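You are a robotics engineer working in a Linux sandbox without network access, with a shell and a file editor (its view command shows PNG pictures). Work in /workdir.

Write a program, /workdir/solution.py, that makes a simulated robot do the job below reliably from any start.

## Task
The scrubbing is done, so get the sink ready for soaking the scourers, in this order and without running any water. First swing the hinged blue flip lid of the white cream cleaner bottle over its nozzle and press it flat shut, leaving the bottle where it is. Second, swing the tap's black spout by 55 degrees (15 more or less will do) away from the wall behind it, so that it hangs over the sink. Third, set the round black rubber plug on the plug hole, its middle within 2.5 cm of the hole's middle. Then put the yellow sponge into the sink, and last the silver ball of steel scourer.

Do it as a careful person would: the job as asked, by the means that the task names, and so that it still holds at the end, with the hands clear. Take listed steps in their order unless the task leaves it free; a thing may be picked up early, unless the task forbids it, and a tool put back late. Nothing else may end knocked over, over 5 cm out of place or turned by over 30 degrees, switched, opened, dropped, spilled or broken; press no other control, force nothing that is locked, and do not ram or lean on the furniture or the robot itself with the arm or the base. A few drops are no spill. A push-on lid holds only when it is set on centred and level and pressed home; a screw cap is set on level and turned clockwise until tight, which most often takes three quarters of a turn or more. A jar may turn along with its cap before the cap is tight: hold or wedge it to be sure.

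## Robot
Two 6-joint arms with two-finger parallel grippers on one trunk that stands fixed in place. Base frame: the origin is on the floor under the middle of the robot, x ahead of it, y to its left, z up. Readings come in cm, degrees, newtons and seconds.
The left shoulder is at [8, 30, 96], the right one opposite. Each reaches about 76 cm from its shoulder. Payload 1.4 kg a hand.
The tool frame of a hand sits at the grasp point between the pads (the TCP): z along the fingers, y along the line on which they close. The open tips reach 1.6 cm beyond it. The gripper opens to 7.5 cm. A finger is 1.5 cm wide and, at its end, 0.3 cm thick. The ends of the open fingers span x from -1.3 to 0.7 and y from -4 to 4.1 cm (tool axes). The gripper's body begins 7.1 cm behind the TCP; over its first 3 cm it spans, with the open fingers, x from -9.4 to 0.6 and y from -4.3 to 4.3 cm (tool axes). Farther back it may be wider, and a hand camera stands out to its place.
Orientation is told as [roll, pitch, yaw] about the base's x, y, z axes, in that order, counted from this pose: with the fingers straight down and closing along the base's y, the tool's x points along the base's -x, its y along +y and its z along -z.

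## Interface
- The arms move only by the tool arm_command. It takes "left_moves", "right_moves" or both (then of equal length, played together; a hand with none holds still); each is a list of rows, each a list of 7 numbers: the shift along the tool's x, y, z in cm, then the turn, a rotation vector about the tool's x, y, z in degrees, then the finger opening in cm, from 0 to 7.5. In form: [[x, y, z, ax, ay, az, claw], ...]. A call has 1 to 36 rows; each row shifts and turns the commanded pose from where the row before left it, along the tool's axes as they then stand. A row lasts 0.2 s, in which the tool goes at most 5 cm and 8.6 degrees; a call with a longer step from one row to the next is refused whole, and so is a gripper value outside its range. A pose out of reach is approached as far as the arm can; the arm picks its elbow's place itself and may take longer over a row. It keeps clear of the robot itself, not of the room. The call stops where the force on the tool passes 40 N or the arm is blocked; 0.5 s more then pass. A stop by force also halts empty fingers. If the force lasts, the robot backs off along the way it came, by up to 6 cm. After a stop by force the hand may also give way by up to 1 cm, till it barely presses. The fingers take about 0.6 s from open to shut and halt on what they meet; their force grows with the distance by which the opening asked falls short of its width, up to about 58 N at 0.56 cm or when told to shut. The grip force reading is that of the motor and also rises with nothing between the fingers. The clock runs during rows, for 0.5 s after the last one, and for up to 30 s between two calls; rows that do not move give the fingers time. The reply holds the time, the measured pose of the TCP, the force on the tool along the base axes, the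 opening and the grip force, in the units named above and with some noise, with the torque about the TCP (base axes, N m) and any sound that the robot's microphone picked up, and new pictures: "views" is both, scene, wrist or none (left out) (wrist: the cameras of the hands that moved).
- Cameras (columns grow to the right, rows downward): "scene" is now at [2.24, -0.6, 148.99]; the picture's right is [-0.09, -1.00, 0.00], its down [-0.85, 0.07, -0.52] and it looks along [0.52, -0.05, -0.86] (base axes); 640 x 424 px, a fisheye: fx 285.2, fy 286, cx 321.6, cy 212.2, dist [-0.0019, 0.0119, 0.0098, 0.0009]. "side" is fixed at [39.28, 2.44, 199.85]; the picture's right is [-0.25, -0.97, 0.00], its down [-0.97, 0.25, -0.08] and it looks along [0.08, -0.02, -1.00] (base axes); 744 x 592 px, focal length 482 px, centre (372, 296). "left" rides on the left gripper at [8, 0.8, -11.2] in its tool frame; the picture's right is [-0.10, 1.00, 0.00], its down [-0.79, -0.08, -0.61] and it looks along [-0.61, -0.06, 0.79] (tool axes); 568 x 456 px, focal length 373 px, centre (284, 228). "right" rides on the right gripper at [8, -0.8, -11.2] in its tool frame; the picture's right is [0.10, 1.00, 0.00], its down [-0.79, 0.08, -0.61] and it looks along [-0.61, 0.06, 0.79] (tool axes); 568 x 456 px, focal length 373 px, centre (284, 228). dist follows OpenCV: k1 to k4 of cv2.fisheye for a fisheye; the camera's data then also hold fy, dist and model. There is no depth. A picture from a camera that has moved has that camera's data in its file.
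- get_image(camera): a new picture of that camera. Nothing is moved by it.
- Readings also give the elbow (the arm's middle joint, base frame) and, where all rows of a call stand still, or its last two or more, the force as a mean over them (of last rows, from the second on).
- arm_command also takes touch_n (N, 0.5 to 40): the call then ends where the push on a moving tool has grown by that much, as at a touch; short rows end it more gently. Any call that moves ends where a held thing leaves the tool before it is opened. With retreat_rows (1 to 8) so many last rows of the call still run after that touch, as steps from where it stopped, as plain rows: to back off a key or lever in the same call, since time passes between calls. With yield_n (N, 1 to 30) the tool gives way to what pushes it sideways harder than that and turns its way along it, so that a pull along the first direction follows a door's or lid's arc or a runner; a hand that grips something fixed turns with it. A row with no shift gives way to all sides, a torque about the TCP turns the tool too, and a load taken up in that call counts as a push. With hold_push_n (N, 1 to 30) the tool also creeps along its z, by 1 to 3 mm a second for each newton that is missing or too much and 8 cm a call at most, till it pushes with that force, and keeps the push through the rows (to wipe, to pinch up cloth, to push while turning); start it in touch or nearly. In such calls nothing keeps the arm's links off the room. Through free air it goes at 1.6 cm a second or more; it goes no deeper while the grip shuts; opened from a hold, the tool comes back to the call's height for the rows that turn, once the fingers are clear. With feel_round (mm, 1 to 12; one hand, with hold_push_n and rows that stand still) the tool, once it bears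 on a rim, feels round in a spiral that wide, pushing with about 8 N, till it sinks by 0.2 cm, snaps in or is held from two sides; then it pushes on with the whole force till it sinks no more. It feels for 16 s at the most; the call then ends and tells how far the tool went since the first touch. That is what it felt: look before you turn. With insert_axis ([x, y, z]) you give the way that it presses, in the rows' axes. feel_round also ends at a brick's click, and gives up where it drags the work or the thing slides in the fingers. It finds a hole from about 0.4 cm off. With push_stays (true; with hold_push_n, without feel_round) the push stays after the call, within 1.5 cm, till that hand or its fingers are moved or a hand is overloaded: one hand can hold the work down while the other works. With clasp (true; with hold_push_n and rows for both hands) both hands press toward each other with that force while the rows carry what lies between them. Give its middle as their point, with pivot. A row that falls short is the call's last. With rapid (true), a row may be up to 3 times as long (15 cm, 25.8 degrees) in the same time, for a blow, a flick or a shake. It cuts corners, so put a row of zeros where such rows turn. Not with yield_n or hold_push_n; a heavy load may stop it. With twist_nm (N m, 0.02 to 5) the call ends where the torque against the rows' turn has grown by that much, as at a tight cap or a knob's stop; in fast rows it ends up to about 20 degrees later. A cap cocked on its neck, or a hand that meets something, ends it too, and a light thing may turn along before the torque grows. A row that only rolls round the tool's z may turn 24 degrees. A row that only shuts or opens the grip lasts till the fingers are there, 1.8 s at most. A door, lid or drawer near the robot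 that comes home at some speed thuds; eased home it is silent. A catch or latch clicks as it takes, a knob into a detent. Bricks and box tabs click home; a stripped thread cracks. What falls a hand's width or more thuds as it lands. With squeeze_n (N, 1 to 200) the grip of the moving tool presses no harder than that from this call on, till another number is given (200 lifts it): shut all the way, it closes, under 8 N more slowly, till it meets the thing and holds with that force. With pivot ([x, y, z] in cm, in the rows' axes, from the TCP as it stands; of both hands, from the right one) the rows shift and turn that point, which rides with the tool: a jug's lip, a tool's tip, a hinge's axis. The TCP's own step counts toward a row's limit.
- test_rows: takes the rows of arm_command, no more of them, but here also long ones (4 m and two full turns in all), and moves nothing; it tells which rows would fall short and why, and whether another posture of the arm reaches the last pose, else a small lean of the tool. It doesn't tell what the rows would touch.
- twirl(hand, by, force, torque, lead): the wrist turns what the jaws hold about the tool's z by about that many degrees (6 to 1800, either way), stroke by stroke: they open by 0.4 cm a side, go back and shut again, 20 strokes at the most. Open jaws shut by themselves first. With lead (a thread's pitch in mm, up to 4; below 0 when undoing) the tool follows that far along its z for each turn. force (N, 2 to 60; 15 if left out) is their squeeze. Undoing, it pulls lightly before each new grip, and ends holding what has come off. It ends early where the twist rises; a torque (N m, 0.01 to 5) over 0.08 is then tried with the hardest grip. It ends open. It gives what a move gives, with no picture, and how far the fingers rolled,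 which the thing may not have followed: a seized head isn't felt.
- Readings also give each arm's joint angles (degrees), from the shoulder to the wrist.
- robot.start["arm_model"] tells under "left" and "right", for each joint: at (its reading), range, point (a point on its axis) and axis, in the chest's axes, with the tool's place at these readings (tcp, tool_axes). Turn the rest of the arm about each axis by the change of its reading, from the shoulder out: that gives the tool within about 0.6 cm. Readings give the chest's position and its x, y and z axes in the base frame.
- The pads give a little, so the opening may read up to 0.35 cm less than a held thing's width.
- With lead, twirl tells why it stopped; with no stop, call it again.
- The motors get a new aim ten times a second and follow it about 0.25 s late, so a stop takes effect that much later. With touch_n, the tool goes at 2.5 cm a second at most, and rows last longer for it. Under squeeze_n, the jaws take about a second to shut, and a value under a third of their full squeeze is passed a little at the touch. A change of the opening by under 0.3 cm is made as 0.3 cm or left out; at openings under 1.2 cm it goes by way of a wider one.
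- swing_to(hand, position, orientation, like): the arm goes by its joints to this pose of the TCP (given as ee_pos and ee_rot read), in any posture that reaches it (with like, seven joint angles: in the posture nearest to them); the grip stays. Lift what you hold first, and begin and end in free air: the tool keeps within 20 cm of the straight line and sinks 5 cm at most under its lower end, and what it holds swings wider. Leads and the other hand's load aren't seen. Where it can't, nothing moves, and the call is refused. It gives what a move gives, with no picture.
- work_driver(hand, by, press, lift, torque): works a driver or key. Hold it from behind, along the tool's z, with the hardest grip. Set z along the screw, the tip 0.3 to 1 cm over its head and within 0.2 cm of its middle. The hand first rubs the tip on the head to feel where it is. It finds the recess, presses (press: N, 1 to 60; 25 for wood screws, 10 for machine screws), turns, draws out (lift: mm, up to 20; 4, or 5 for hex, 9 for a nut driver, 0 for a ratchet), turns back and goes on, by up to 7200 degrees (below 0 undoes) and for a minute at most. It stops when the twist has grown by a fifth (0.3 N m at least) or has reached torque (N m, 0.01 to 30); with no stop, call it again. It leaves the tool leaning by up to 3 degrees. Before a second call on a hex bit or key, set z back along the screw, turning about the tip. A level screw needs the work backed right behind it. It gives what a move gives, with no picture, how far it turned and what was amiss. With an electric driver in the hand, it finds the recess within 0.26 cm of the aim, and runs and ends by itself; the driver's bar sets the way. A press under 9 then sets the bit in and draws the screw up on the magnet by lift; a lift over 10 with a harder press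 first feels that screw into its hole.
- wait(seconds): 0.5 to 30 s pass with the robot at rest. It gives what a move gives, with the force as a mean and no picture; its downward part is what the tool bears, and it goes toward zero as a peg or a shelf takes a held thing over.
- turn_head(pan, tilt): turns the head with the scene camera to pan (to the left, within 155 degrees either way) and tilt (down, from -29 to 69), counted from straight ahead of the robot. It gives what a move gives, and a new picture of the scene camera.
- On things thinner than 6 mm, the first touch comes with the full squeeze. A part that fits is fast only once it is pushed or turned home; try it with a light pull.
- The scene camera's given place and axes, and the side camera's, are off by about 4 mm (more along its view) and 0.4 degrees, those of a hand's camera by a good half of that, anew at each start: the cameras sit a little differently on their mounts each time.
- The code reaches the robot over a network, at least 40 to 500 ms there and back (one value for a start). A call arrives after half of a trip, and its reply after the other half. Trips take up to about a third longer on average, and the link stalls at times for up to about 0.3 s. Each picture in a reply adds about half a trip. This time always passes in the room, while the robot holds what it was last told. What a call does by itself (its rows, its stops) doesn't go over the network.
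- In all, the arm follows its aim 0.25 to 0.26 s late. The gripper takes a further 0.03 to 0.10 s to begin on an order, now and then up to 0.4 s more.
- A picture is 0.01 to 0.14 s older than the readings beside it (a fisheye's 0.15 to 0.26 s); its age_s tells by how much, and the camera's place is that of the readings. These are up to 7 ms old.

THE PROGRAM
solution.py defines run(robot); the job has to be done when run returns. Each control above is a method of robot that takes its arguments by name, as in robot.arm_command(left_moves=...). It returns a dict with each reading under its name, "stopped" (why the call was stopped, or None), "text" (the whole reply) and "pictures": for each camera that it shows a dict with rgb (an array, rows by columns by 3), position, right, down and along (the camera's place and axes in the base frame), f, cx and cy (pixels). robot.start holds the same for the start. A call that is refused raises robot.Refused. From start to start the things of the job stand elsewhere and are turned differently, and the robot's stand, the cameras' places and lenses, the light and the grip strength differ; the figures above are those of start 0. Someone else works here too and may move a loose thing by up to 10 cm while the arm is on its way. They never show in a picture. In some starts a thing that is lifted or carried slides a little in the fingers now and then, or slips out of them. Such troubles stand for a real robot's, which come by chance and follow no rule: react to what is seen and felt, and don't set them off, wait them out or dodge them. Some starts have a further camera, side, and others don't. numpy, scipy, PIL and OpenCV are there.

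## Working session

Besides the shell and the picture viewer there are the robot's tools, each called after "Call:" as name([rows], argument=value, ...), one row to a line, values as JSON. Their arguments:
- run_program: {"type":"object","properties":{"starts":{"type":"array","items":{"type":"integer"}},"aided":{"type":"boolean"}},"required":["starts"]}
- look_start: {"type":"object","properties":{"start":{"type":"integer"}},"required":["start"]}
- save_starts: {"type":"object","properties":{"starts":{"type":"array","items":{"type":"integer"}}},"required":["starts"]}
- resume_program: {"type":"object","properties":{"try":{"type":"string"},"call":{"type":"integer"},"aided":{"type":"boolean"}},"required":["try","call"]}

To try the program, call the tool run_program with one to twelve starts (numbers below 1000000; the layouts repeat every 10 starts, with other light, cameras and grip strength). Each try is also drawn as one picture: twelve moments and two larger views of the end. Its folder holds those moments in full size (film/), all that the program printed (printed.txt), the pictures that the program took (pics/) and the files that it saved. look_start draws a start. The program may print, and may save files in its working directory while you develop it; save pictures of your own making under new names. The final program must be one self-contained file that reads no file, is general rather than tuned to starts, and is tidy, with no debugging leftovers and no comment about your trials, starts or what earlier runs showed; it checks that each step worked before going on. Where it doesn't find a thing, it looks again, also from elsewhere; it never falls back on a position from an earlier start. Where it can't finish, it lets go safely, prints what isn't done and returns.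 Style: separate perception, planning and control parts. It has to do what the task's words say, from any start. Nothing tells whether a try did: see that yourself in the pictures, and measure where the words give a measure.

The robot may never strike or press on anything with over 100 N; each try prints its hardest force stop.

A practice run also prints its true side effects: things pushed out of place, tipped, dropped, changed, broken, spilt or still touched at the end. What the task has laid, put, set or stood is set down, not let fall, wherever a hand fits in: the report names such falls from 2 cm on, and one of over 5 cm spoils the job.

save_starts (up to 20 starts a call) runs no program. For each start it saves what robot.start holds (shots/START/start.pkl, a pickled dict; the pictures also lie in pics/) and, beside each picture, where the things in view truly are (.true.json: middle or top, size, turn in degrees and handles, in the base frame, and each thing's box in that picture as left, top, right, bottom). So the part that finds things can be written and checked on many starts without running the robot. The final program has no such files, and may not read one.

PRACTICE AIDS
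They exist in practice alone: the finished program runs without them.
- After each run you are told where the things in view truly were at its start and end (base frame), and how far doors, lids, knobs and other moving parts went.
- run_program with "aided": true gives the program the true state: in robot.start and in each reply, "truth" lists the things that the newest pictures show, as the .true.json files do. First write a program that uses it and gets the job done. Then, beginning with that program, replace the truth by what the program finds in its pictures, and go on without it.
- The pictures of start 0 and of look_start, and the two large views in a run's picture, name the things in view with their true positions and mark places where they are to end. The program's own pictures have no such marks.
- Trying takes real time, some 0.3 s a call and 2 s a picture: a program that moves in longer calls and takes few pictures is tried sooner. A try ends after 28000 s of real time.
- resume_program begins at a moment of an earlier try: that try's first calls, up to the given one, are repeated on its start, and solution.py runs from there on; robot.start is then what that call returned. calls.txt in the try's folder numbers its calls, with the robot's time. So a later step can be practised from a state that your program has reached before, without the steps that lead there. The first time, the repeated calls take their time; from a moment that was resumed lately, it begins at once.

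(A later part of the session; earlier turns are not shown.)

```bash
cd /workdir && sed -n 900,1320p solution.py
```

```text
    return np.where((gaps.min(-1) < -0.3) | (slack < LEAST_SLACK), np.inf, cost)


def plan_way(arm, kitchen, start, goal, opening, load=(), ignore=()):
    """The poses of the cheapest clear way to the goal, or None; where the usual stops give none, more are added."""
    stops = [backed_off(end, back, up) + [0, 0, 0, 0, lean] for end, (back, up, lean) in product((start, goal), (
        (0, 4, 0), (0, 9, 8), (0, 16, 22), (6, 1, 0), (12, 3, 0), (8, 9, 0), (4, 15, 0)))]
    for radius, swing, (z, tilt) in product((27, 36, 45), (-8, 8, 24, 40, 56), ((95, 32), (102, 45), (115, 72))):
        yaw = swing if arm.side == "right" else -swing
        stops.append(pose_at(arm.foot + radius * heading(yaw) + z * UP, yaw, tilt))
    scatter = np.random.default_rng(0).uniform([-8, -14, 0, -15, -5], [8, 14, 20, 15, 35], (240, 5))
    more = np.linspace(start, goal, len(scatter)) + scatter
    more = more[np.argsort(hazard(arm, kitchen, more, opening, ignore, load))[:80]]
    way_through = partial(cheapest_way, arm, kitchen, opening, load, ignore)
    return way_through(np.array([start, goal, *stops])) or way_through(np.array([start, goal, *stops, *more]))


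def cheapest_way(arm, kitchen, opening, load, ignore, nodes):
    """The cheapest chain of straight, clear moves from the first of some poses to the second, or None."""
    usable = np.isfinite(hazard(arm, kitchen, nodes, opening, ignore, load))
    usable[:2] = True
    nodes = nodes[usable]
    first, second = np.triu_indices(len(nodes), 1)
    length = pose_gap(nodes[first], nodes[second])
    first, second, length = (v[length < 30] for v in (first, second, length))
    share = (np.arange(10)[:, None] + 0.5) / 10
    poses = nodes[first][:, None] * (1 - share) + nodes[second][:, None] * share
    cost = hazard(arm, kitchen, poses, opening, ignore, load)
    leaving = (first == 0)[:, None] & (share.T * length[:, None] < 2.5)
    cost[leaving] = np.minimum(cost[leaving], 30.0)
    graph = np.zeros((len(nodes), len(nodes)))
    graph[first, second] = np.nan_to_num(2.0 + length * (1.0 + cost.mean(-1)), posinf=0.0)
    total, before = dijkstra(graph, directed=False, indices=0, return_predecessors=True)
    if not np.isfinite(total[1]):
        return None
    way, node = [], 1
    while node != 0:
        way.append(nodes[node])
        node = before[node]
    return way[::-1]


def cheapest(options):
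    """The plan of the (cost, plan) pair that costs least, or None if none can be done."""
    cost, plan = min(options, key=lambda option: option[0], default=(np.inf, None))
    return plan if np.isfinite(cost) else None


def rest_pose(arm):
    """Folded back and to the side, out of the head camera's view of the sink."""
    yaw = 25.0 if arm.side == "left" else -8.0
    return pose_at(arm.foot + 29 * heading(yaw) + 108 * UP, yaw, 60.0)


def plan_lookout(arm, kitchen, target):
    """A pose from which the hand's camera looks down on a point from afar, or None."""
    poses = np.array([pose_at(target, arm.facing(target) + skew, tilt)
                      for skew, tilt in product((-30, -15, 0, 15, 30), (-15, -5, 5, 15, 25))])
    poses[:, :3] += tool_axes(poses) @ [8.0, 0.0, -24.0]
    return cheapest(zip(hazard(arm, kitchen, poses, FULL_OPENING) + poses[:, 4] / 5, poses))


def lid_poses(bottle, yaw, tilt):
    """The open fingers take the lid between them; the flat inside of the far one carries it over.

    That finger's lower edge bears on the lid well away from the hinge, where a light push turns it.
    """
    back, across = heading(bottle.yaw), heading(yaw + 90.0)
    to_tcp = 1.1 * UP - np.sign(back @ across) * FULL_OPENING / 2 * across - 0.2 * heading(yaw)
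    sweep = [pose_at(bottle.on_lid(2.6, LID_THICKNESS, angle) + to_tcp, yaw, tilt)
             for angle in np.linspace(bottle.angle, 0.0, 9)]
    if bottle.angle > 70.0:
        behind = shifted(sweep[0], (2.0 + abs(back @ heading(yaw))) * back - 0.4 * UP)
    else:
        behind = shifted(sweep[0], 1.5 * back + 2.0 * UP)
    return {"view": backed_off(pose_at(bottle.top + back + 1.5 * UP, yaw, tilt), 7.5),
            "beside": backed_off(behind, 4.5), "behind": behind, "sweep": sweep,
            "clear": [shifted(sweep[-1], 3.0 * UP), backed_off(sweep[-1], 5.5, 3.0)]}


def plan_lid(arms, kitchen):
    """The arm, yaw and tilt with which to shut the lid."""
    options = []
    for arm, side, skew, tilt in product(arms, (-90, 90), range(-45, 46, 5), (75, 82, 89, 96)):
        yaw = wrap(kitchen.bottle.yaw + side + skew)
        poses = np.vstack(list(lid_poses(kitchen.bottle, yaw, tilt).values()))
        cost = hazard(arm, kitchen, poses, FULL_OPENING, ("lid",)).max() + (skew / 12) ** 2 + abs(tilt - 85) / 10
        options.append((cost + 3 * (arm.side == "left"), (arm.side, yaw, tilt)))
    return cheapest(options)


def spout_poses(spout, swing, yaw, tilt):
    """The hand holds the nozzle and carries it round, turning half as far as the spout."""
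    return [backed_off(pose_at(replace(spout, yaw=spout.yaw + turn).nozzle(102.0), yaw + turn / 2, tilt), 0.3)
            for turn in np.linspace(0.0, swing, 8)]


def plan_spout(arms, kitchen, swing):
    """The arm, yaw and tilt with which to swing the spout; its distance is unsure, so a near miss is tried."""
    options = []
    for arm, skew, tilt in product(arms, range(-30, 31, 5), range(86, 105, 3)):
        yaw = arm.facing(kitchen.spout.nozzle(0.0)) + skew
        poses = spout_poses(kitchen.spout, swing, yaw, tilt)
        poses = np.array([backed_off(pose, back) for pose in poses for back in (2.5, 7.0)])
        cost = hazard(arm, kitchen, poses, 5.0, ("spout",)).max() + (skew / 20) ** 2 + abs(tilt - 90) / 10
        cost += 3 * max(5.0 - arm.slack(poses[0]), 0.0)
        options.append((cost, (arm.side, yaw, tilt)))
    return cheapest(options)


@dataclass
class Grip:
    """How one kind of thing is held."""
    opening: float
    squeeze: float
    height: float                       # of the TCP over the thing's underside
    short: float                        # by how much the TCP stays short of the point that is aimed at
    tilt: float                         # the best one
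    least_gap: float                    # of fingers that have a firm hold
    droop: float = 0.0                  # how far it may hang down, per cm from the fingers


GRIPS = {"plug": Grip(opening=5.0, squeeze=25, height=2.6, short=0.3, tilt=30, least_gap=0.5),
         "sponge": Grip(opening=FULL_OPENING, squeeze=8, height=1.8, short=0.5, tilt=38, least_gap=0.0, droop=0.25),
         "scourer": Grip(opening=FULL_OPENING, squeeze=10, height=2.5, short=0.9, tilt=35, least_gap=0.8)}
LAST_SPOT = (1.0, -8.5)                 # in the unit's frame, well clear of the nozzle: kept free for the scourer


@dataclass
class Grasp:
    """The hand that takes a thing, and how it is turned."""
    side: str
    yaw: float
    tilt: float

    def is_like(self, other):
        return self.side == other.side and abs(wrap(self.yaw - other.yaw)) < 12.0


class Load:
    """A thing in the hand, as it lies there at one pose."""

    def __init__(self, thing, pose):
        self.name, self.tilt = thing.name, pose[4]
        self.offset = (thing.base - pose[:3]) @ turn_z(pose[3])
        if thing.name != "sponge":      # the fingers bring a round thing to their middle
            self.offset[1] = 0.0
        radius, height = SIZES[thing.name]
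        ring = thing.base + circle(radius - height / 2, height / 2, 6) - pose[:3]
        ring[:, 2] -= GRIPS[thing.name].droop * np.hypot(ring[:, 0], ring[:, 1])
        self.spheres = [(*centre, height / 2) for centre in ring @ tool_axes(pose)]

    def pose_for(self, spot, yaw, tilt):
        """The hand's pose that brings the thing to rest on a spot."""
        return pose_at(spot - turn_z(yaw) @ self.offset, yaw, tilt)


def sponge_corners(sponge):
    """For each corner of the sponge: where it is, and the heading from it into the sponge."""
    x, y, inward = (np.array(SPONGE_CORNERS) * ([1, -1, -1] if sponge.flipped else 1)).T
    offsets = leaning(np.stack([x, y, 0 * x], axis=-1) @ turn_z(sponge.yaw).T, np.array([sponge.lean]))[0]
    return list(zip(sponge.base + offsets, wrap(sponge.yaw + inward)))


def grasp_pose(thing, grasp):
    """The plug is held by its knob, the scourer round its middle, the sponge by the corner that faces the hand."""
    grip, point = GRIPS[thing.name], thing.base
    if thing.name == "sponge":
        tip, inward = min(sponge_corners(thing), key=lambda corner: abs(wrap(corner[1] - grasp.yaw)))
        point = tip + 2.8 * heading(inward)
    return pose_at(point + grip.height * UP - grip.short * heading(grasp.yaw), grasp.yaw, grasp.tilt)


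def view_pose(pose):
    """From here the hand's camera has a clear sight of what the hand will have at that pose."""
    return backed_off(pose, 6.0, 0.8)


def entry_pose(pose):
    """From here the fingers slide forward round a thing, so that they can't land on top of it."""
    return shifted(pose, 0.7 * UP - 2.8 * heading(pose[3]))


def lifted_pose(pose):
    return shifted(pose, LIFT * UP - 0.8 * heading(pose[3]))


def ranked_grasps(arm, kitchen, thing):
    """The grasps of a thing that this arm can make, the best first."""
    grip, radial = GRIPS[thing.name], arm.facing(thing.base)
    if thing.name == "sponge":
        yaws = [(wrap(inward + skew), (skew / 7) ** 2)
                for (_, inward), skew in product(sponge_corners(thing), range(-28, 29, 7))]
    else:
        yaws = [(radial + skew, 0.0) for skew in range(-105, 106, 15)]
    options = []
    for (yaw, cost), tilt in product(yaws, range(6, 55, 3)):
        grasp = Grasp(arm.side, yaw, tilt)
        pose = grasp_pose(thing, grasp)
        poses = np.array([view_pose(pose), entry_pose(pose), pose, lifted_pose(pose)])
        if arm.slack(poses).min() >= LEAST_SLACK:
            cost += hazard(arm, kitchen, poses, grip.opening, (thing.name,)).sum()
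            options.append((cost + (wrap(yaw - radial) / 35) ** 2 + ((tilt - grip.tilt) / 10) ** 2, grasp))
    return [grasp for cost, grasp in sorted(options, key=lambda option: option[0]) if np.isfinite(cost)]


def room_around(kitchen, name, spots):
    """How far a thing at each spot would be from the other loose things."""
    return np.min([np.linalg.norm(spots - other.base, axis=-1) - SIZES[name][0] - SIZES[other.name][0]
                   for other in kitchen.things.values() if other.name != name] + [np.full(len(spots), 9.0)], axis=0)


def goal_spots(kitchen, name):
    """Where a thing may end: the plug on the plug hole, the others on the bowl's floor."""
    if name == "plug":
        return kitchen.drain[None]
    spots = np.array([(x, y, FLOOR_Z) for x, y in product(np.arange(-7, 10, 2.0), np.arange(-8.5, 9, 2.125))])
    if name == "sponge":
        spots = spots[np.linalg.norm(spots[:, :2] - LAST_SPOT, axis=1) > SIZES[name][0] + SCOURER_RADIUS + 2.0]
    spots = kitchen.from_unit(spots)
    return spots[kitchen.past_rim(spots) < -SIZES[name][0] - 2.0]


def counter_spots(kitchen, name):
    """Where a thing may be put aside: on the near part of the drainboard, which both arms reach."""
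    radius = SIZES[name][0]
    spots = kitchen.from_unit([(x, y, COUNTER_Z) for x, y in product(range(-22, -5, 3), range(22, 44, 3))])
    return spots[(kitchen.past_rim(spots) > radius) & (kitchen.to_unit(spots)[:, 0] > UNIT_X[0] + radius + 2)]


def plan_place(arm, kitchen, load, spots):
    """The best of some spots and the hand's yaw and tilt for setting a load down there, or None."""
    room = room_around(kitchen, load.name, spots)
    options = [(spot, arm.facing(spot) + skew, tilt, 4 * max(3.5 - gap, 0.0) ** 2 + (skew / 30) ** 2)
               for (spot, gap), skew, tilt in product(zip(spots, room), range(-45, 46, 15), range(10, 56, 5))
               if gap > 0.5]
    if not options:
        return None
    poses = np.array([load.pose_for(*option[:3]) for option in options])
    opening = GRIPS[load.name].opening
    costs = (np.array([option[3] for option in options]) + ((poses[:, 4] - load.tilt) / 6) ** 2
             + hazard(arm, kitchen, shifted(poses, 0.3 * UP), opening, (load.name,))
             + hazard(arm, kitchen, shifted(poses, LIFT * UP), opening, (load.name,), load.spheres)
             + hazard(arm, kitchen, np.array([view_pose(pose) for pose in poses]), opening, (load.name,)))
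    return cheapest(zip(costs, (option[:3] for option in options)))


def plan_drain_view(arm, kitchen):
    """A pose for looking at the plug hole, much like the one in which the plug is set on it."""
    stances = list(product(range(-30, 46, 15), range(20, 50, 5)))
    poses = np.array([view_pose(pose_at(kitchen.drain + 2 * UP, arm.facing(kitchen.drain) + skew, tilt))
                      for skew, tilt in stances])
    costs = [((skew - 15) / 30) ** 2 + ((tilt - GRIPS["plug"].tilt) / 6) ** 2 for skew, tilt in stances]
    return cheapest(zip(costs + hazard(arm, kitchen, poses, FULL_OPENING), poses))


def free_drop(kitchen, load, pose):
    """How far a load is above the counter or the bowl's floor."""
    base = pose[:3] + turn_z(pose[3]) @ load.offset
    return max(base[2] - (FLOOR_Z if kitchen.past_rim(base) < 0.0 else COUNTER_Z), 0.0)


def spots_for(kitchen, name, side):
    """The right hand takes a thing to its goal; the left, which doesn't reach into the bowl, brings it nearer."""
    return goal_spots(kitchen, name) if side == "right" else counter_spots(kitchen, name)


def plan_transfer(arms, kitchen, thing, shunned=()):
    """The best grasp that a hand gets to and with which it can set the thing down again, or None.

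    Grasps like the shunned ones are only taken where there are no others.
    """
    for arm in sorted(arms, key=lambda arm: arm.side != "right"):
        grasps = [grasp for grasp in ranked_grasps(arm, kitchen, thing) if not any(map(grasp.is_like, shunned))]
        for grasp in grasps[:10]:
            pose = grasp_pose(thing, grasp)
            if (plan_way(arm, kitchen, rest_pose(arm), view_pose(pose), GRIPS[thing.name].opening)
                    and plan_place(arm, kitchen, Load(thing, pose), spots_for(kitchen, thing.name, arm.side))):
                return grasp
    return plan_transfer(arms, kitchen, thing) if shunned else None


# ======================================================================================
# Control
# ======================================================================================

HEAD_POSES = [(-3, 50), (12, 55), (-22, 55)]        # pan, tilt
JOINT_LAG = np.array([[-0.25, -0.75, -0.5, -0.45],  # degrees by which the first four joints trail,
                      [0.25, 0.55, 0.5, 0.45]])     # going backward and going forward
ROW_SHIFT, ROW_TURN = 4.8, 8.3                      # the most that a row may ask
EMPTY_GAP = 0.1                                     # shut fingers with nothing between them read less


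class Mishap(Exception):
    """A step didn't go as planned; the message tells what was seen or felt."""


class Hand:
    """One arm: turns poses into rows, and follows the readings.

    Friction keeps each soft joint behind its aim, so the aim leads the goal, joint by joint.
    """

    def __init__(self, robot, side):
        self.robot, self.side = robot, side
        self.arm = ArmModel(robot.start["arm_model"][side], np.array(robot.start["chest position"]), side)
        self._read(robot.start)
        self._aim_at_readings()
        self.opening = min(self.gap, FULL_OPENING)
        self.camera_shift = np.zeros(3)
        self.clicked = False
        self.load = None

    def _read(self, reply):
        rotation = Rotation.from_euler("xyz", reply[f"{self.side}_ee_rot"], degrees=True)
        self.axes = rotation.as_matrix() @ FINGERS_DOWN
        yaw = wrap(bearing(self.axes[:, 1]) - 90.0)
        tilt = np.degrees(np.arctan2(self.axes[:, 2] @ heading(yaw), -self.axes[2, 2]))
        self.pose = pose_at(reply[f"{self.side}_ee_pos"], yaw, tilt)
        self.gap = reply[f"{self.side}_finger_gap"]

    def _aim_at_readings(self):
        self.goal, self.lead = self.pose.copy(), np.zeros(4)
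        self.aim = (self.pose[:3].copy(), self.axes.copy())

    def _row_to(self, pose):
        """The row that takes the goal on to a pose."""
        angles, points, axes, _ = self.arm.chain(np.array([self.goal, pose]))
        self.lead = np.clip(self.lead + 8.0 * (angles[1] - angles[0])[:4], *JOINT_LAG)
        turns = np.radians(self.lead)[:, None] * axes[1]
        (place, frame), aim = self.aim, pose[:3] + np.cross(turns, pose[:3] - points[1]).sum(axis=0)
        shift = (aim - place) @ frame
        turn = Rotation.from_matrix(frame.T @ Rotation.from_rotvec(turns.sum(axis=0)).as_matrix() @ tool_axes(pose))
        shift *= ROW_SHIFT / max(np.linalg.norm(shift), ROW_SHIFT)
        turn = turn.as_rotvec(degrees=True) * ROW_TURN / max(np.degrees(turn.magnitude()), ROW_TURN)
        self.goal = pose
        self.aim = place + frame @ shift, frame @ Rotation.from_rotvec(turn, degrees=True).as_matrix()
        return [float(v) for v in (*shift, *turn, self.opening)]

    def _play(self, poses, **options):
        """Sends one row for each pose; gives the reason if the robot ended early."""
        for first in range(0, len(poses), 36):
            rows, before = [], []
            for pose in poses[first:first + 36]:
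                before.append((self.goal, self.lead, self.aim))
                rows.append(self._row_to(pose))
            try:
                reply = self.robot.arm_command(**{f"{self.side}_moves": rows}, **options)
            except self.robot.Refused as refusal:
                self.goal, self.lead, self.aim = before[0]
                return str(refusal)
            self._read(reply)
            self.clicked |= "click" in reply["text"]
            if reply["stopped"]:
                self._aim_at_readings()
                return reply["stopped"]
            last_row = re.search(r"out of reach.*?row (\d+)", reply["text"])
            if last_row:
                self.goal, self.lead, self.aim = before[int(last_row[1]) - 1]
                return "the arm doesn't reach that far" if pose_gap(self.goal, poses[-1]) > 1.5 else None
        return None

    @property
    def shortfall(self):
        """From where the hand is to where it should be."""
        return self.goal[:3] - self.pose[:3]

    @property
    def held_up(self):
        """Whether the hand stays further above its goal than friction alone would keep it."""
        return self.shortfall[2] < -0.8

    def made_up(self, pose):
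        """The goal that brings the hand to a pose close by, if it falls short sideways as it does now."""
        return shifted(pose, self.shortfall * [1, 1, 0])

    def true_up(self):
        """In free air: takes out the drift that a pose out of reach leaves in the robot's own aim."""
        drift = Rotation.from_matrix(self.axes @ tool_axes(self.goal).T)
        if np.linalg.norm(self.shortfall) > 0.7 or np.degrees(drift.magnitude()) > 2.0:
            self.aim = (self.aim[0] - self.shortfall, drift.as_matrix() @ self.aim[1])
            self._play([self.goal] * 3)

    def holds_load(self):
        """The fingers' gap tells; but they can shut all the way on the soft sponge and still hold it."""
        if self.load is None:
            return False
        return self.gap > EMPTY_GAP or self.load.name == "sponge" and shows_sponge_at(self.look(), self.pose[:3])

    def follow(self, way, step=2.5):
        """Moves through poses, gently at both ends, by at most `step` cm a row."""
        corners = np.array([self.goal, *way])
        done = np.concatenate([[0.0], np.cumsum(pose_gap(corners[:-1], corners[1:]) + 1e-6)])
        count = int(np.ceil(done[-1] / step)) + (2 if done[-1] > step else 0)
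        pace = np.minimum(np.minimum(np.arange(1, count + 1), np.arange(count, 0, -1)), 2.5)
        marks = np.cumsum(pace) / pace.sum() * done[-1]
        poses = np.stack([np.interp(marks, done, column) for column in corners.T], axis=-1)
        for _ in range(5):
            stopped = self._play(poses)
            if not stopped:
                return
            if "held thing" not in stopped or not self._still_holding():
                break
            poses = poses[np.argmin(pose_gap(poses, self.pose)):]
        raise Mishap(stopped)

    def _still_holding(self):
        """A thing that only shifts in the fingers can also stop a move."""
        self._read(self.robot.wait(seconds=1.5))
        return self.holds_load()

    def move_by(self, shift, step=1.0):
        self.follow([shifted(self.goal, shift)], step)

    def slide_in(self, run_up, pose):
        """Comes to a pose from a run-up; where the fingers scrape along, it comes again a little higher."""
        self.follow([run_up, pose], 0.7)
        if self.held_up:
            rise = -self.shortfall[2] * UP
            self.follow([shifted(pose, rise + UP), shifted(run_up, rise), shifted(pose, rise)], 0.7)
```

```bash
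cd /workdir && sed -n 1320,1720p solution.py
```

```text
    def lower(self, depth):
        """Goes straight down by so much, or till the hand is held up by what lies beneath it."""
        for _ in range(int(np.ceil(depth))):
            if self.held_up:
                break
            self.move_by(-depth / np.ceil(depth) * UP, 0.5)

    def set_fingers(self, opening, squeeze=200):
        """Opens or shuts the fingers where the hand stands, and waits till they are at rest."""
        self.opening = float(opening)
        for _ in range(4):
            gap, stopped = self.gap, self._play([self.goal] * 3, squeeze_n=squeeze)
            if not stopped and min(abs(self.gap - gap), abs(self.gap - opening)) < 0.15:
                break

    def look(self):
        """A picture of the hand's camera."""
        camera = Camera(self.robot.get_image(camera=self.side)["pictures"][self.side])
        camera.position += self.axes @ self.camera_shift
        camera.hidden = finger_mask(camera, self.pose, self.gap)
        return camera

    def calibrate(self):
        """Finds where the camera sits on the hand, from the open fingers in its picture."""
        self.set_fingers(FULL_OPENING)
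        shift = fit_fingers(self.look(), self.pose, self.gap)
        if shift is not None:
            self.camera_shift += shift
        return shift is not None


class Overview:
    """The cameras that see the whole sink: the head's, and the room's where there is one."""

    def __init__(self, robot, hands):
        self.robot, self.hands, self.head_pose = robot, hands, None

    def _take(self, name):
        camera = Camera(self.robot.get_image(camera=name)["pictures"][name])
        for hand in self.hands:
            camera.hidden |= sphere_mask(camera, *hand.arm.cover(hand.pose, hand.gap, ()))
        return camera

    def views(self):
        """Pictures, one by one, each from another place or direction."""
        for pan, tilt in HEAD_POSES:
            if self.head_pose != (pan, tilt):
                self.robot.turn_head(pan=pan, tilt=tilt)
                self.robot.wait(seconds=0.5)
                self.head_pose = (pan, tilt)
            yield self._take("scene")
        if "side" in self.robot.start["pictures"]:
            yield self._take("side")


# ======================================================================================
# The job
# ======================================================================================

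BOTTLE_TOLERANCE = 1.0
SPOUT_SWING, SPOUT_TOLERANCE = 55.0, 9.0
SPOUT_OVERSWING = 1.05                  # the nozzle trails the hand that carries it
PLUG_TOLERANCE = 1.9
PLUG_AIM = 1.2                          # a plug that comes to lie further off is set anew, twice at the most
ATTEMPTS = 8


def first_found(find, cameras):
    """What a finder sees in the first picture in which it sees anything, or None."""
    return next((found for found in map(find, cameras) if found is not None), None)


class Job:
    """Each step either ends with a check that it worked, or raises a Mishap and is tried anew."""

    def __init__(self, robot):
        self.hands = {side: Hand(robot, side) for side in ("left", "right")}
        self.arms = [hand.arm for hand in self.hands.values()]
        self.overview = Overview(robot, self.hands.values())
        self.kitchen = None
        self.spout_goal = None
        self.drain_view = None          # a pose of the right hand, and the plug hole as seen from it
        self.drain_seen = None
        self.tried = []                 # each grasp so far, and where its thing lay
        self.lid_shut = False
        self.plug_set = False
        self.plug_tries = 0

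    # ---- finding things ----

    def views(self):
        """Pictures from the head and the room, and then from a hand that is held over the unit."""
        yield from self.overview.views()
        hand = self.hands["right"]
        for target in self.kitchen.from_unit([(-6, 0, FLOOR_Z), (-14, 28, COUNTER_Z), (0, 28, COUNTER_Z)]):
            pose = plan_lookout(hand.arm, self.kitchen, target)
            if pose is not None:
                self.travel(hand, pose)
                camera = hand.look()
                yield camera.shrunk(5.0 / camera.pixels_per_cm(target))

    def survey(self):
        """Brings the places of the loose things up to date, as far as the head's camera shows them."""
        camera = next(self.overview.views())
        bottle = find_bottle(camera, self.kitchen)
        if bottle and not (self.kitchen.bottle and apart(bottle.top, self.kitchen.bottle.top) < 2.5):
            self.kitchen.bottle = bottle
        found = {name: find(camera, self.kitchen) for name, find in FINDERS.items()}
        self.kitchen.things.update({name: thing for name, thing in found.items() if thing})
        return found

    def locate(self, what, find):
        found = first_found(lambda camera: find(camera, self.kitchen), self.views())
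        if found is None:
            raise Mishap(f"the {what} is in none of the pictures")
        return found

    def locate_thing(self, name):
        self.kitchen.things[name] = self.survey()[name] or self.locate(name, FINDERS[name])
        return self.kitchen.things[name]

    def glances(self, hand, roam):
        """Pictures of a hand's camera: two from where it is, then, if it may roam, from lower and from higher up."""
        yield hand.look()
        yield hand.look()
        for pose in [backed_off(hand.goal, 3.0, up) for up in (-2.5, 2.5) if roam]:
            if np.isfinite(hazard(hand.arm, self.kitchen, pose, hand.gap)):
                hand.follow([pose], 1.0)
                yield hand.look()

    def inspect(self, hand, what, fit, *expected, roam=False):
        """A close look with the hand's camera at something that should lie before it."""
        found = first_found(lambda camera: fit(camera, *expected), self.glances(hand, roam))
        if found is None:
            raise Mishap(f"the hand's camera doesn't show the {what} where it was")
        return found

    def find_again(self, hand, thing, span, roam=False):
        """A thing as the hand's camera has it, provided it is still about where it was."""
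        seen = self.inspect(hand, thing.name, FITTERS[thing.name], thing, span, roam=roam)
        if apart(seen.base, thing.base) > 1.3 * span:
            raise Mishap(f"the {thing.name} is no longer where it was")
        return seen

    # ---- getting about ----

    def travel(self, hand, goal, opening=None):
        """Goes to a pose by a clear way; the fingers are set first."""
        if opening is not None and opening != hand.opening:
            hand.set_fingers(opening)
        load = (hand.load.spheres, (hand.load.name,)) if hand.load else ()
        way = plan_way(hand.arm, self.kitchen, hand.pose, goal, max(hand.gap, 3.0), *load)
        if way is None:
            raise Mishap("there is no clear way for the arm")
        hand.follow(way, 1.8 if hand.load else 2.5)

    def park(self):
        """Takes both hands out of the way; a hand that is hemmed in first draws back."""
        for hand in self.hands.values():
            for _ in range(4):
                if pose_gap(hand.pose, rest_pose(hand.arm)) < 4.0:
                    break
                try:
                    self.travel(hand, rest_pose(hand.arm))
                    hand.true_up()
                except Mishap:
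                    hand.follow([backed_off(hand.goal, 2.5, 1.5)], 1.0)

    def let_go(self):
        """After a mishap: lowers a load onto what lies beneath it, and opens the fingers."""
        for hand in self.hands.values():
            if hand.holds_load():
                with suppress(Mishap):
                    hand.lower(free_drop(self.kitchen, hand.load, hand.pose))
                hand.set_fingers(GRIPS[hand.load.name].opening)
            elif hand.opening == 0.0:
                hand.set_fingers(4.0)
            hand.load = None

    # ---- the steps ----

    def get_ready(self):
        self.kitchen = first_found(find_unit, self.overview.views())
        if self.kitchen is None:
            raise Mishap("the sink is in none of the pictures")
        self.survey()
        self.park()
        self.kitchen = first_found(find_unit, self.overview.views()) or self.kitchen
        self.survey()
        for hand in self.hands.values():
            if not hand.calibrate():
                hand.follow([rest_pose(hand.arm) + [0, 0, 0, 0, 15]])
                hand.calibrate()
        away_from_wall = np.sign(wrap(self.kitchen.yaw + 180.0 - self.kitchen.spout.yaw))
        self.spout_goal = self.kitchen.spout.yaw + SPOUT_SWING * away_from_wall

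    def fold_lid(self, hand, bottle, poses):
        """Pushes the lid over in short strokes, and gives way as soon as the bottle goes along."""
        passed = [poses["beside"], poses["behind"]]
        hand.follow(passed, 0.7)
        sweep = poses["sweep"]
        for stroke in ([(poses["behind"] + sweep[0]) / 2], sweep[:2], sweep[2:4], sweep[4:6]):
            hand.follow(stroke, 0.5)
            seen = fit_bottle(hand.look(), bottle)
            if seen is None or (bottle.top - seen.top) @ heading(bottle.yaw) > BOTTLE_TOLERANCE:
                hand.follow(passed[::-1], 0.5)
                raise Mishap("the bottle's cap doesn't stay in its place")
            self.kitchen.bottle.angle = min(seen.angle, OPEN_LID)
            passed += stroke
        hand.follow(sweep[6:], 0.5)

    def shut_lid(self):
        if self.lid_shut:
            return
        bottle = self.kitchen.bottle = self.locate("cleaner", find_bottle)
        plan = plan_lid(self.arms, self.kitchen)
        if plan is None:
            raise Mishap("the lid is out of reach")
        hand, stance = self.hands[plan[0]], plan[1:]
        self.travel(hand, lid_poses(bottle, *stance)["view"], FULL_OPENING)
        bottle = self.inspect(hand, "cap", fit_bottle, bottle, roam=True)
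        hand.clicked = False
        for depth in (1.2, 1.6, 2.0):
            hand.follow([lid_poses(bottle, *stance)["beside"]], 1.2)
            if bottle.angle > 70.0:
                bottle = self.inspect(hand, "cap", fit_bottle, bottle)
            poses = lid_poses(bottle, *stance)
            self.fold_lid(hand, bottle, poses)
            while not hand.clicked and hand.goal[2] > poses["sweep"][-1][2] - depth:
                hand.move_by(-0.3 * UP)
            hand.follow([*poses["clear"], poses["view"]], 1.2)
            bottle = self.inspect(hand, "cap", fit_bottle, bottle, roam=True)
            self.kitchen.bottle.angle = bottle.angle
            self.lid_shut = bottle.angle < 12.0 if hand.clicked else bottle.angle < 3.0 and depth == 2.0
            if self.lid_shut:
                return
        raise Mishap(f"the lid still stands {bottle.angle:.0f} degrees open")

    def spout_error(self):
        self.kitchen.spout = self.locate("spout", find_spout)
        return wrap(self.spout_goal - self.kitchen.spout.yaw)

    def swing_spout(self):
        swing = self.spout_error()
        if abs(swing) < SPOUT_TOLERANCE:
            return
        swing *= SPOUT_OVERSWING
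        spout, plan = self.kitchen.spout, plan_spout(self.arms, self.kitchen, swing)
        if plan is None:
            raise Mishap("the spout is out of reach")
        hand, poses = self.hands[plan[0]], spout_poses(spout, swing, *plan[1:])
        self.travel(hand, backed_off(poses[0], 7.0, -2.5), 6.0)
        for back in (3.5, 0.0):
            nozzle = self.inspect(hand, "nozzle", fit_nozzle, spout, roam=True)
            spout = replace(spout, pivot=spout.pivot + nozzle - spout.nozzle(np.mean(NOZZLE_Z)))
            poses = spout_poses(spout, swing, *plan[1:])
            hand.follow([backed_off(poses[0], back)], 0.8)
        hand.set_fingers(0.0, 20)
        try:
            if abs(hand.gap - 2 * NOZZLE_RADIUS) > 0.8:
                raise Mishap("the fingers didn't shut on the nozzle")
            hand.follow(poses[1:], 1.0)
        finally:
            self.kitchen.spout.yaw += wrap(bearing(hand.pose[:3] - spout.pivot) - spout.yaw)
            hand.set_fingers(6.0)
            hand.follow([backed_off(hand.goal, 7.0)], 1.2)
        self.park()
        swing = self.spout_error()
        if abs(swing) >= SPOUT_TOLERANCE:
            raise Mishap(f"the spout is still {abs(swing):.0f} degrees from its goal")

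    def pick(self, thing, grasp):
        """Looks anew at each stage of the approach, since the thing may have been moved."""
        hand, grip = self.hands[grasp.side], GRIPS[thing.name]
        self.travel(hand, view_pose(grasp_pose(thing, grasp)), grip.opening)
        thing = self.find_again(hand, thing, 3.0, roam=True)
        hand.follow([entry_pose(grasp_pose(thing, grasp))], 0.8)
        thing = self.find_again(hand, thing, 1.5)
        pose = hand.made_up(grasp_pose(thing, grasp))
        hand.slide_in(entry_pose(pose), pose)
        thing = replace(thing, base=(thing.base + self.find_again(hand, thing, 1.5).base) / 2)
        hand.set_fingers(0.0, grip.squeeze)
        hand.load = Load(thing, hand.pose)
        if hand.gap < grip.least_gap:
            raise Mishap(f"the fingers have no firm hold of the {thing.name}")
        hand.follow([shifted(hand.goal, LIFT / 2 * UP), lifted_pose(hand.goal)], 0.8)
        self.check_hold(hand)
        return hand

    @staticmethod
    def check_hold(hand):
        if not hand.holds_load():
            raise Mishap(f"the {hand.load.name} has left the fingers")

    def put(self, hand, spots, error):
        """Sets the load down on one of the spots; `error` is how far off the hand finds them."""
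        load = hand.load
        plan = plan_place(hand.arm, self.kitchen, load, spots)
        if plan is None:
            raise Mishap(f"there is no room to set the {load.name} down")
        spot, yaw, tilt = plan
        pose = load.pose_for(spot + error, yaw, tilt)
        self.travel(hand, shifted(pose, LIFT * UP))
        hand.follow([shifted(hand.made_up(pose), 1.5 * UP)], 0.7)
        self.check_hold(hand)
        hand.lower(1.7)
        hand.set_fingers(GRIPS[load.name].opening)
        hand.load = None
        self.kitchen.things[load.name] = Thing(load.name, spot)
        hand.follow([entry_pose(hand.goal), view_pose(hand.goal)], 0.8)

    def transfer(self, thing):
        """Takes a thing to its goal; one that only the left hand reaches is first brought nearer."""
        failed_here = [grasp for grasp, place in self.tried if apart(place, thing.base) < 2.0]
        grasp = plan_transfer(self.arms, self.kitchen, thing, failed_here)
        if grasp is None:
            raise Mishap(f"the {thing.name} is out of reach")
        self.tried.append((grasp, thing.base))
        hand = self.pick(thing, grasp)
        spots = spots_for(self.kitchen, thing.name, hand.side)
        if hand.side == "left":
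            self.put(hand, spots, np.zeros(3))
            raise Mishap(f"the {thing.name} had to be brought nearer to the right hand")
        self.put(hand, spots, self.drain_seen - self.kitchen.drain)

    def sight_drain(self):
        """Finds the plug hole with the right hand's camera, while nothing covers it."""
        hand, drain = self.hands["right"], self.kitchen.drain
        self.drain_view = plan_drain_view(hand.arm, self.kitchen)
        if self.drain_view is None:
            raise Mishap("the plug hole is out of reach")
        self.travel(hand, self.drain_view, FULL_OPENING)
        self.drain_seen = self.inspect(hand, "plug hole", fit_drain, drain, roam=True)
        self.drain_view = hand.goal
        self.park()

    def plug_error(self):
        """How far the plug's middle is from the hole's, both seen from the same pose."""
        hand = self.hands["right"]
        self.travel(hand, self.drain_view, FULL_OPENING)
        return self.inspect(hand, "plug", plug_off_drain, self.drain_seen, roam=True)

    def set_plug(self):
        if self.drain_seen is None:
            self.sight_drain()
        if self.plug_set and room_around(self.kitchen, "plug", self.kitchen.drain[None])[0] < -3.5:
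            return                      # it was checked, and since then something has come to lie over it
        plug, tolerance = self.locate_thing("plug"), PLUG_TOLERANCE
        if self.plug_set and np.linalg.norm(plug.base - self.kitchen.drain) < tolerance - 0.4:
            return
        if not self.plug_set or apart(plug.base, self.kitchen.drain) > 3.0:
            self.plug_set = False
            self.transfer(plug)
            self.plug_set = True
            self.plug_tries += 1
            tolerance = PLUG_AIM if self.plug_tries < 3 else PLUG_TOLERANCE
        error = self.plug_error()
        if error > tolerance:
            self.plug_set = False
            raise Mishap(f"the plug lies {error:.1f} cm beside the hole")

    def lay_in_sink(self, name):
        thing = self.locate_thing(name)
        if self.kitchen.in_bowl(thing):
            return
        self.transfer(thing)
        self.park()
        if not self.kitchen.in_bowl(self.locate_thing(name)):
            raise Mishap(f"the {name} lies outside the sink")

    def carry_out(self, step):
        """Tries a step until it works; tells whether it did."""
        for _ in range(ATTEMPTS):
            try:
                if self.kitchen:
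                    self.park()
                step()
                return True
            except Mishap as mishap:
                print(f"Starting the step anew: {mishap}")
                self.let_go()
        return False


def run(robot):
    job = Job(robot)
    steps = [("shut the cleaner's lid", job.shut_lid),
             ("swing the spout over the sink", job.swing_spout),
             ("set the plug on the plug hole", job.set_plug),
             ("put the sponge into the sink", partial(job.lay_in_sink, "sponge")),
             ("put the steel scourer into the sink", partial(job.lay_in_sink, "scourer"))]
    left = steps
    if job.carry_out(job.get_ready):
        left = list(dropwhile(lambda step: job.carry_out(step[1]), steps))
        if not left:                    # a second round checks that all still holds, and mends what doesn't
            left = [step for step in steps if not job.carry_out(step[1])]
        with suppress(Mishap):
            job.park()
    print("Not done: " + "; ".join(words for words, _ in left) if left else "All done.")
```

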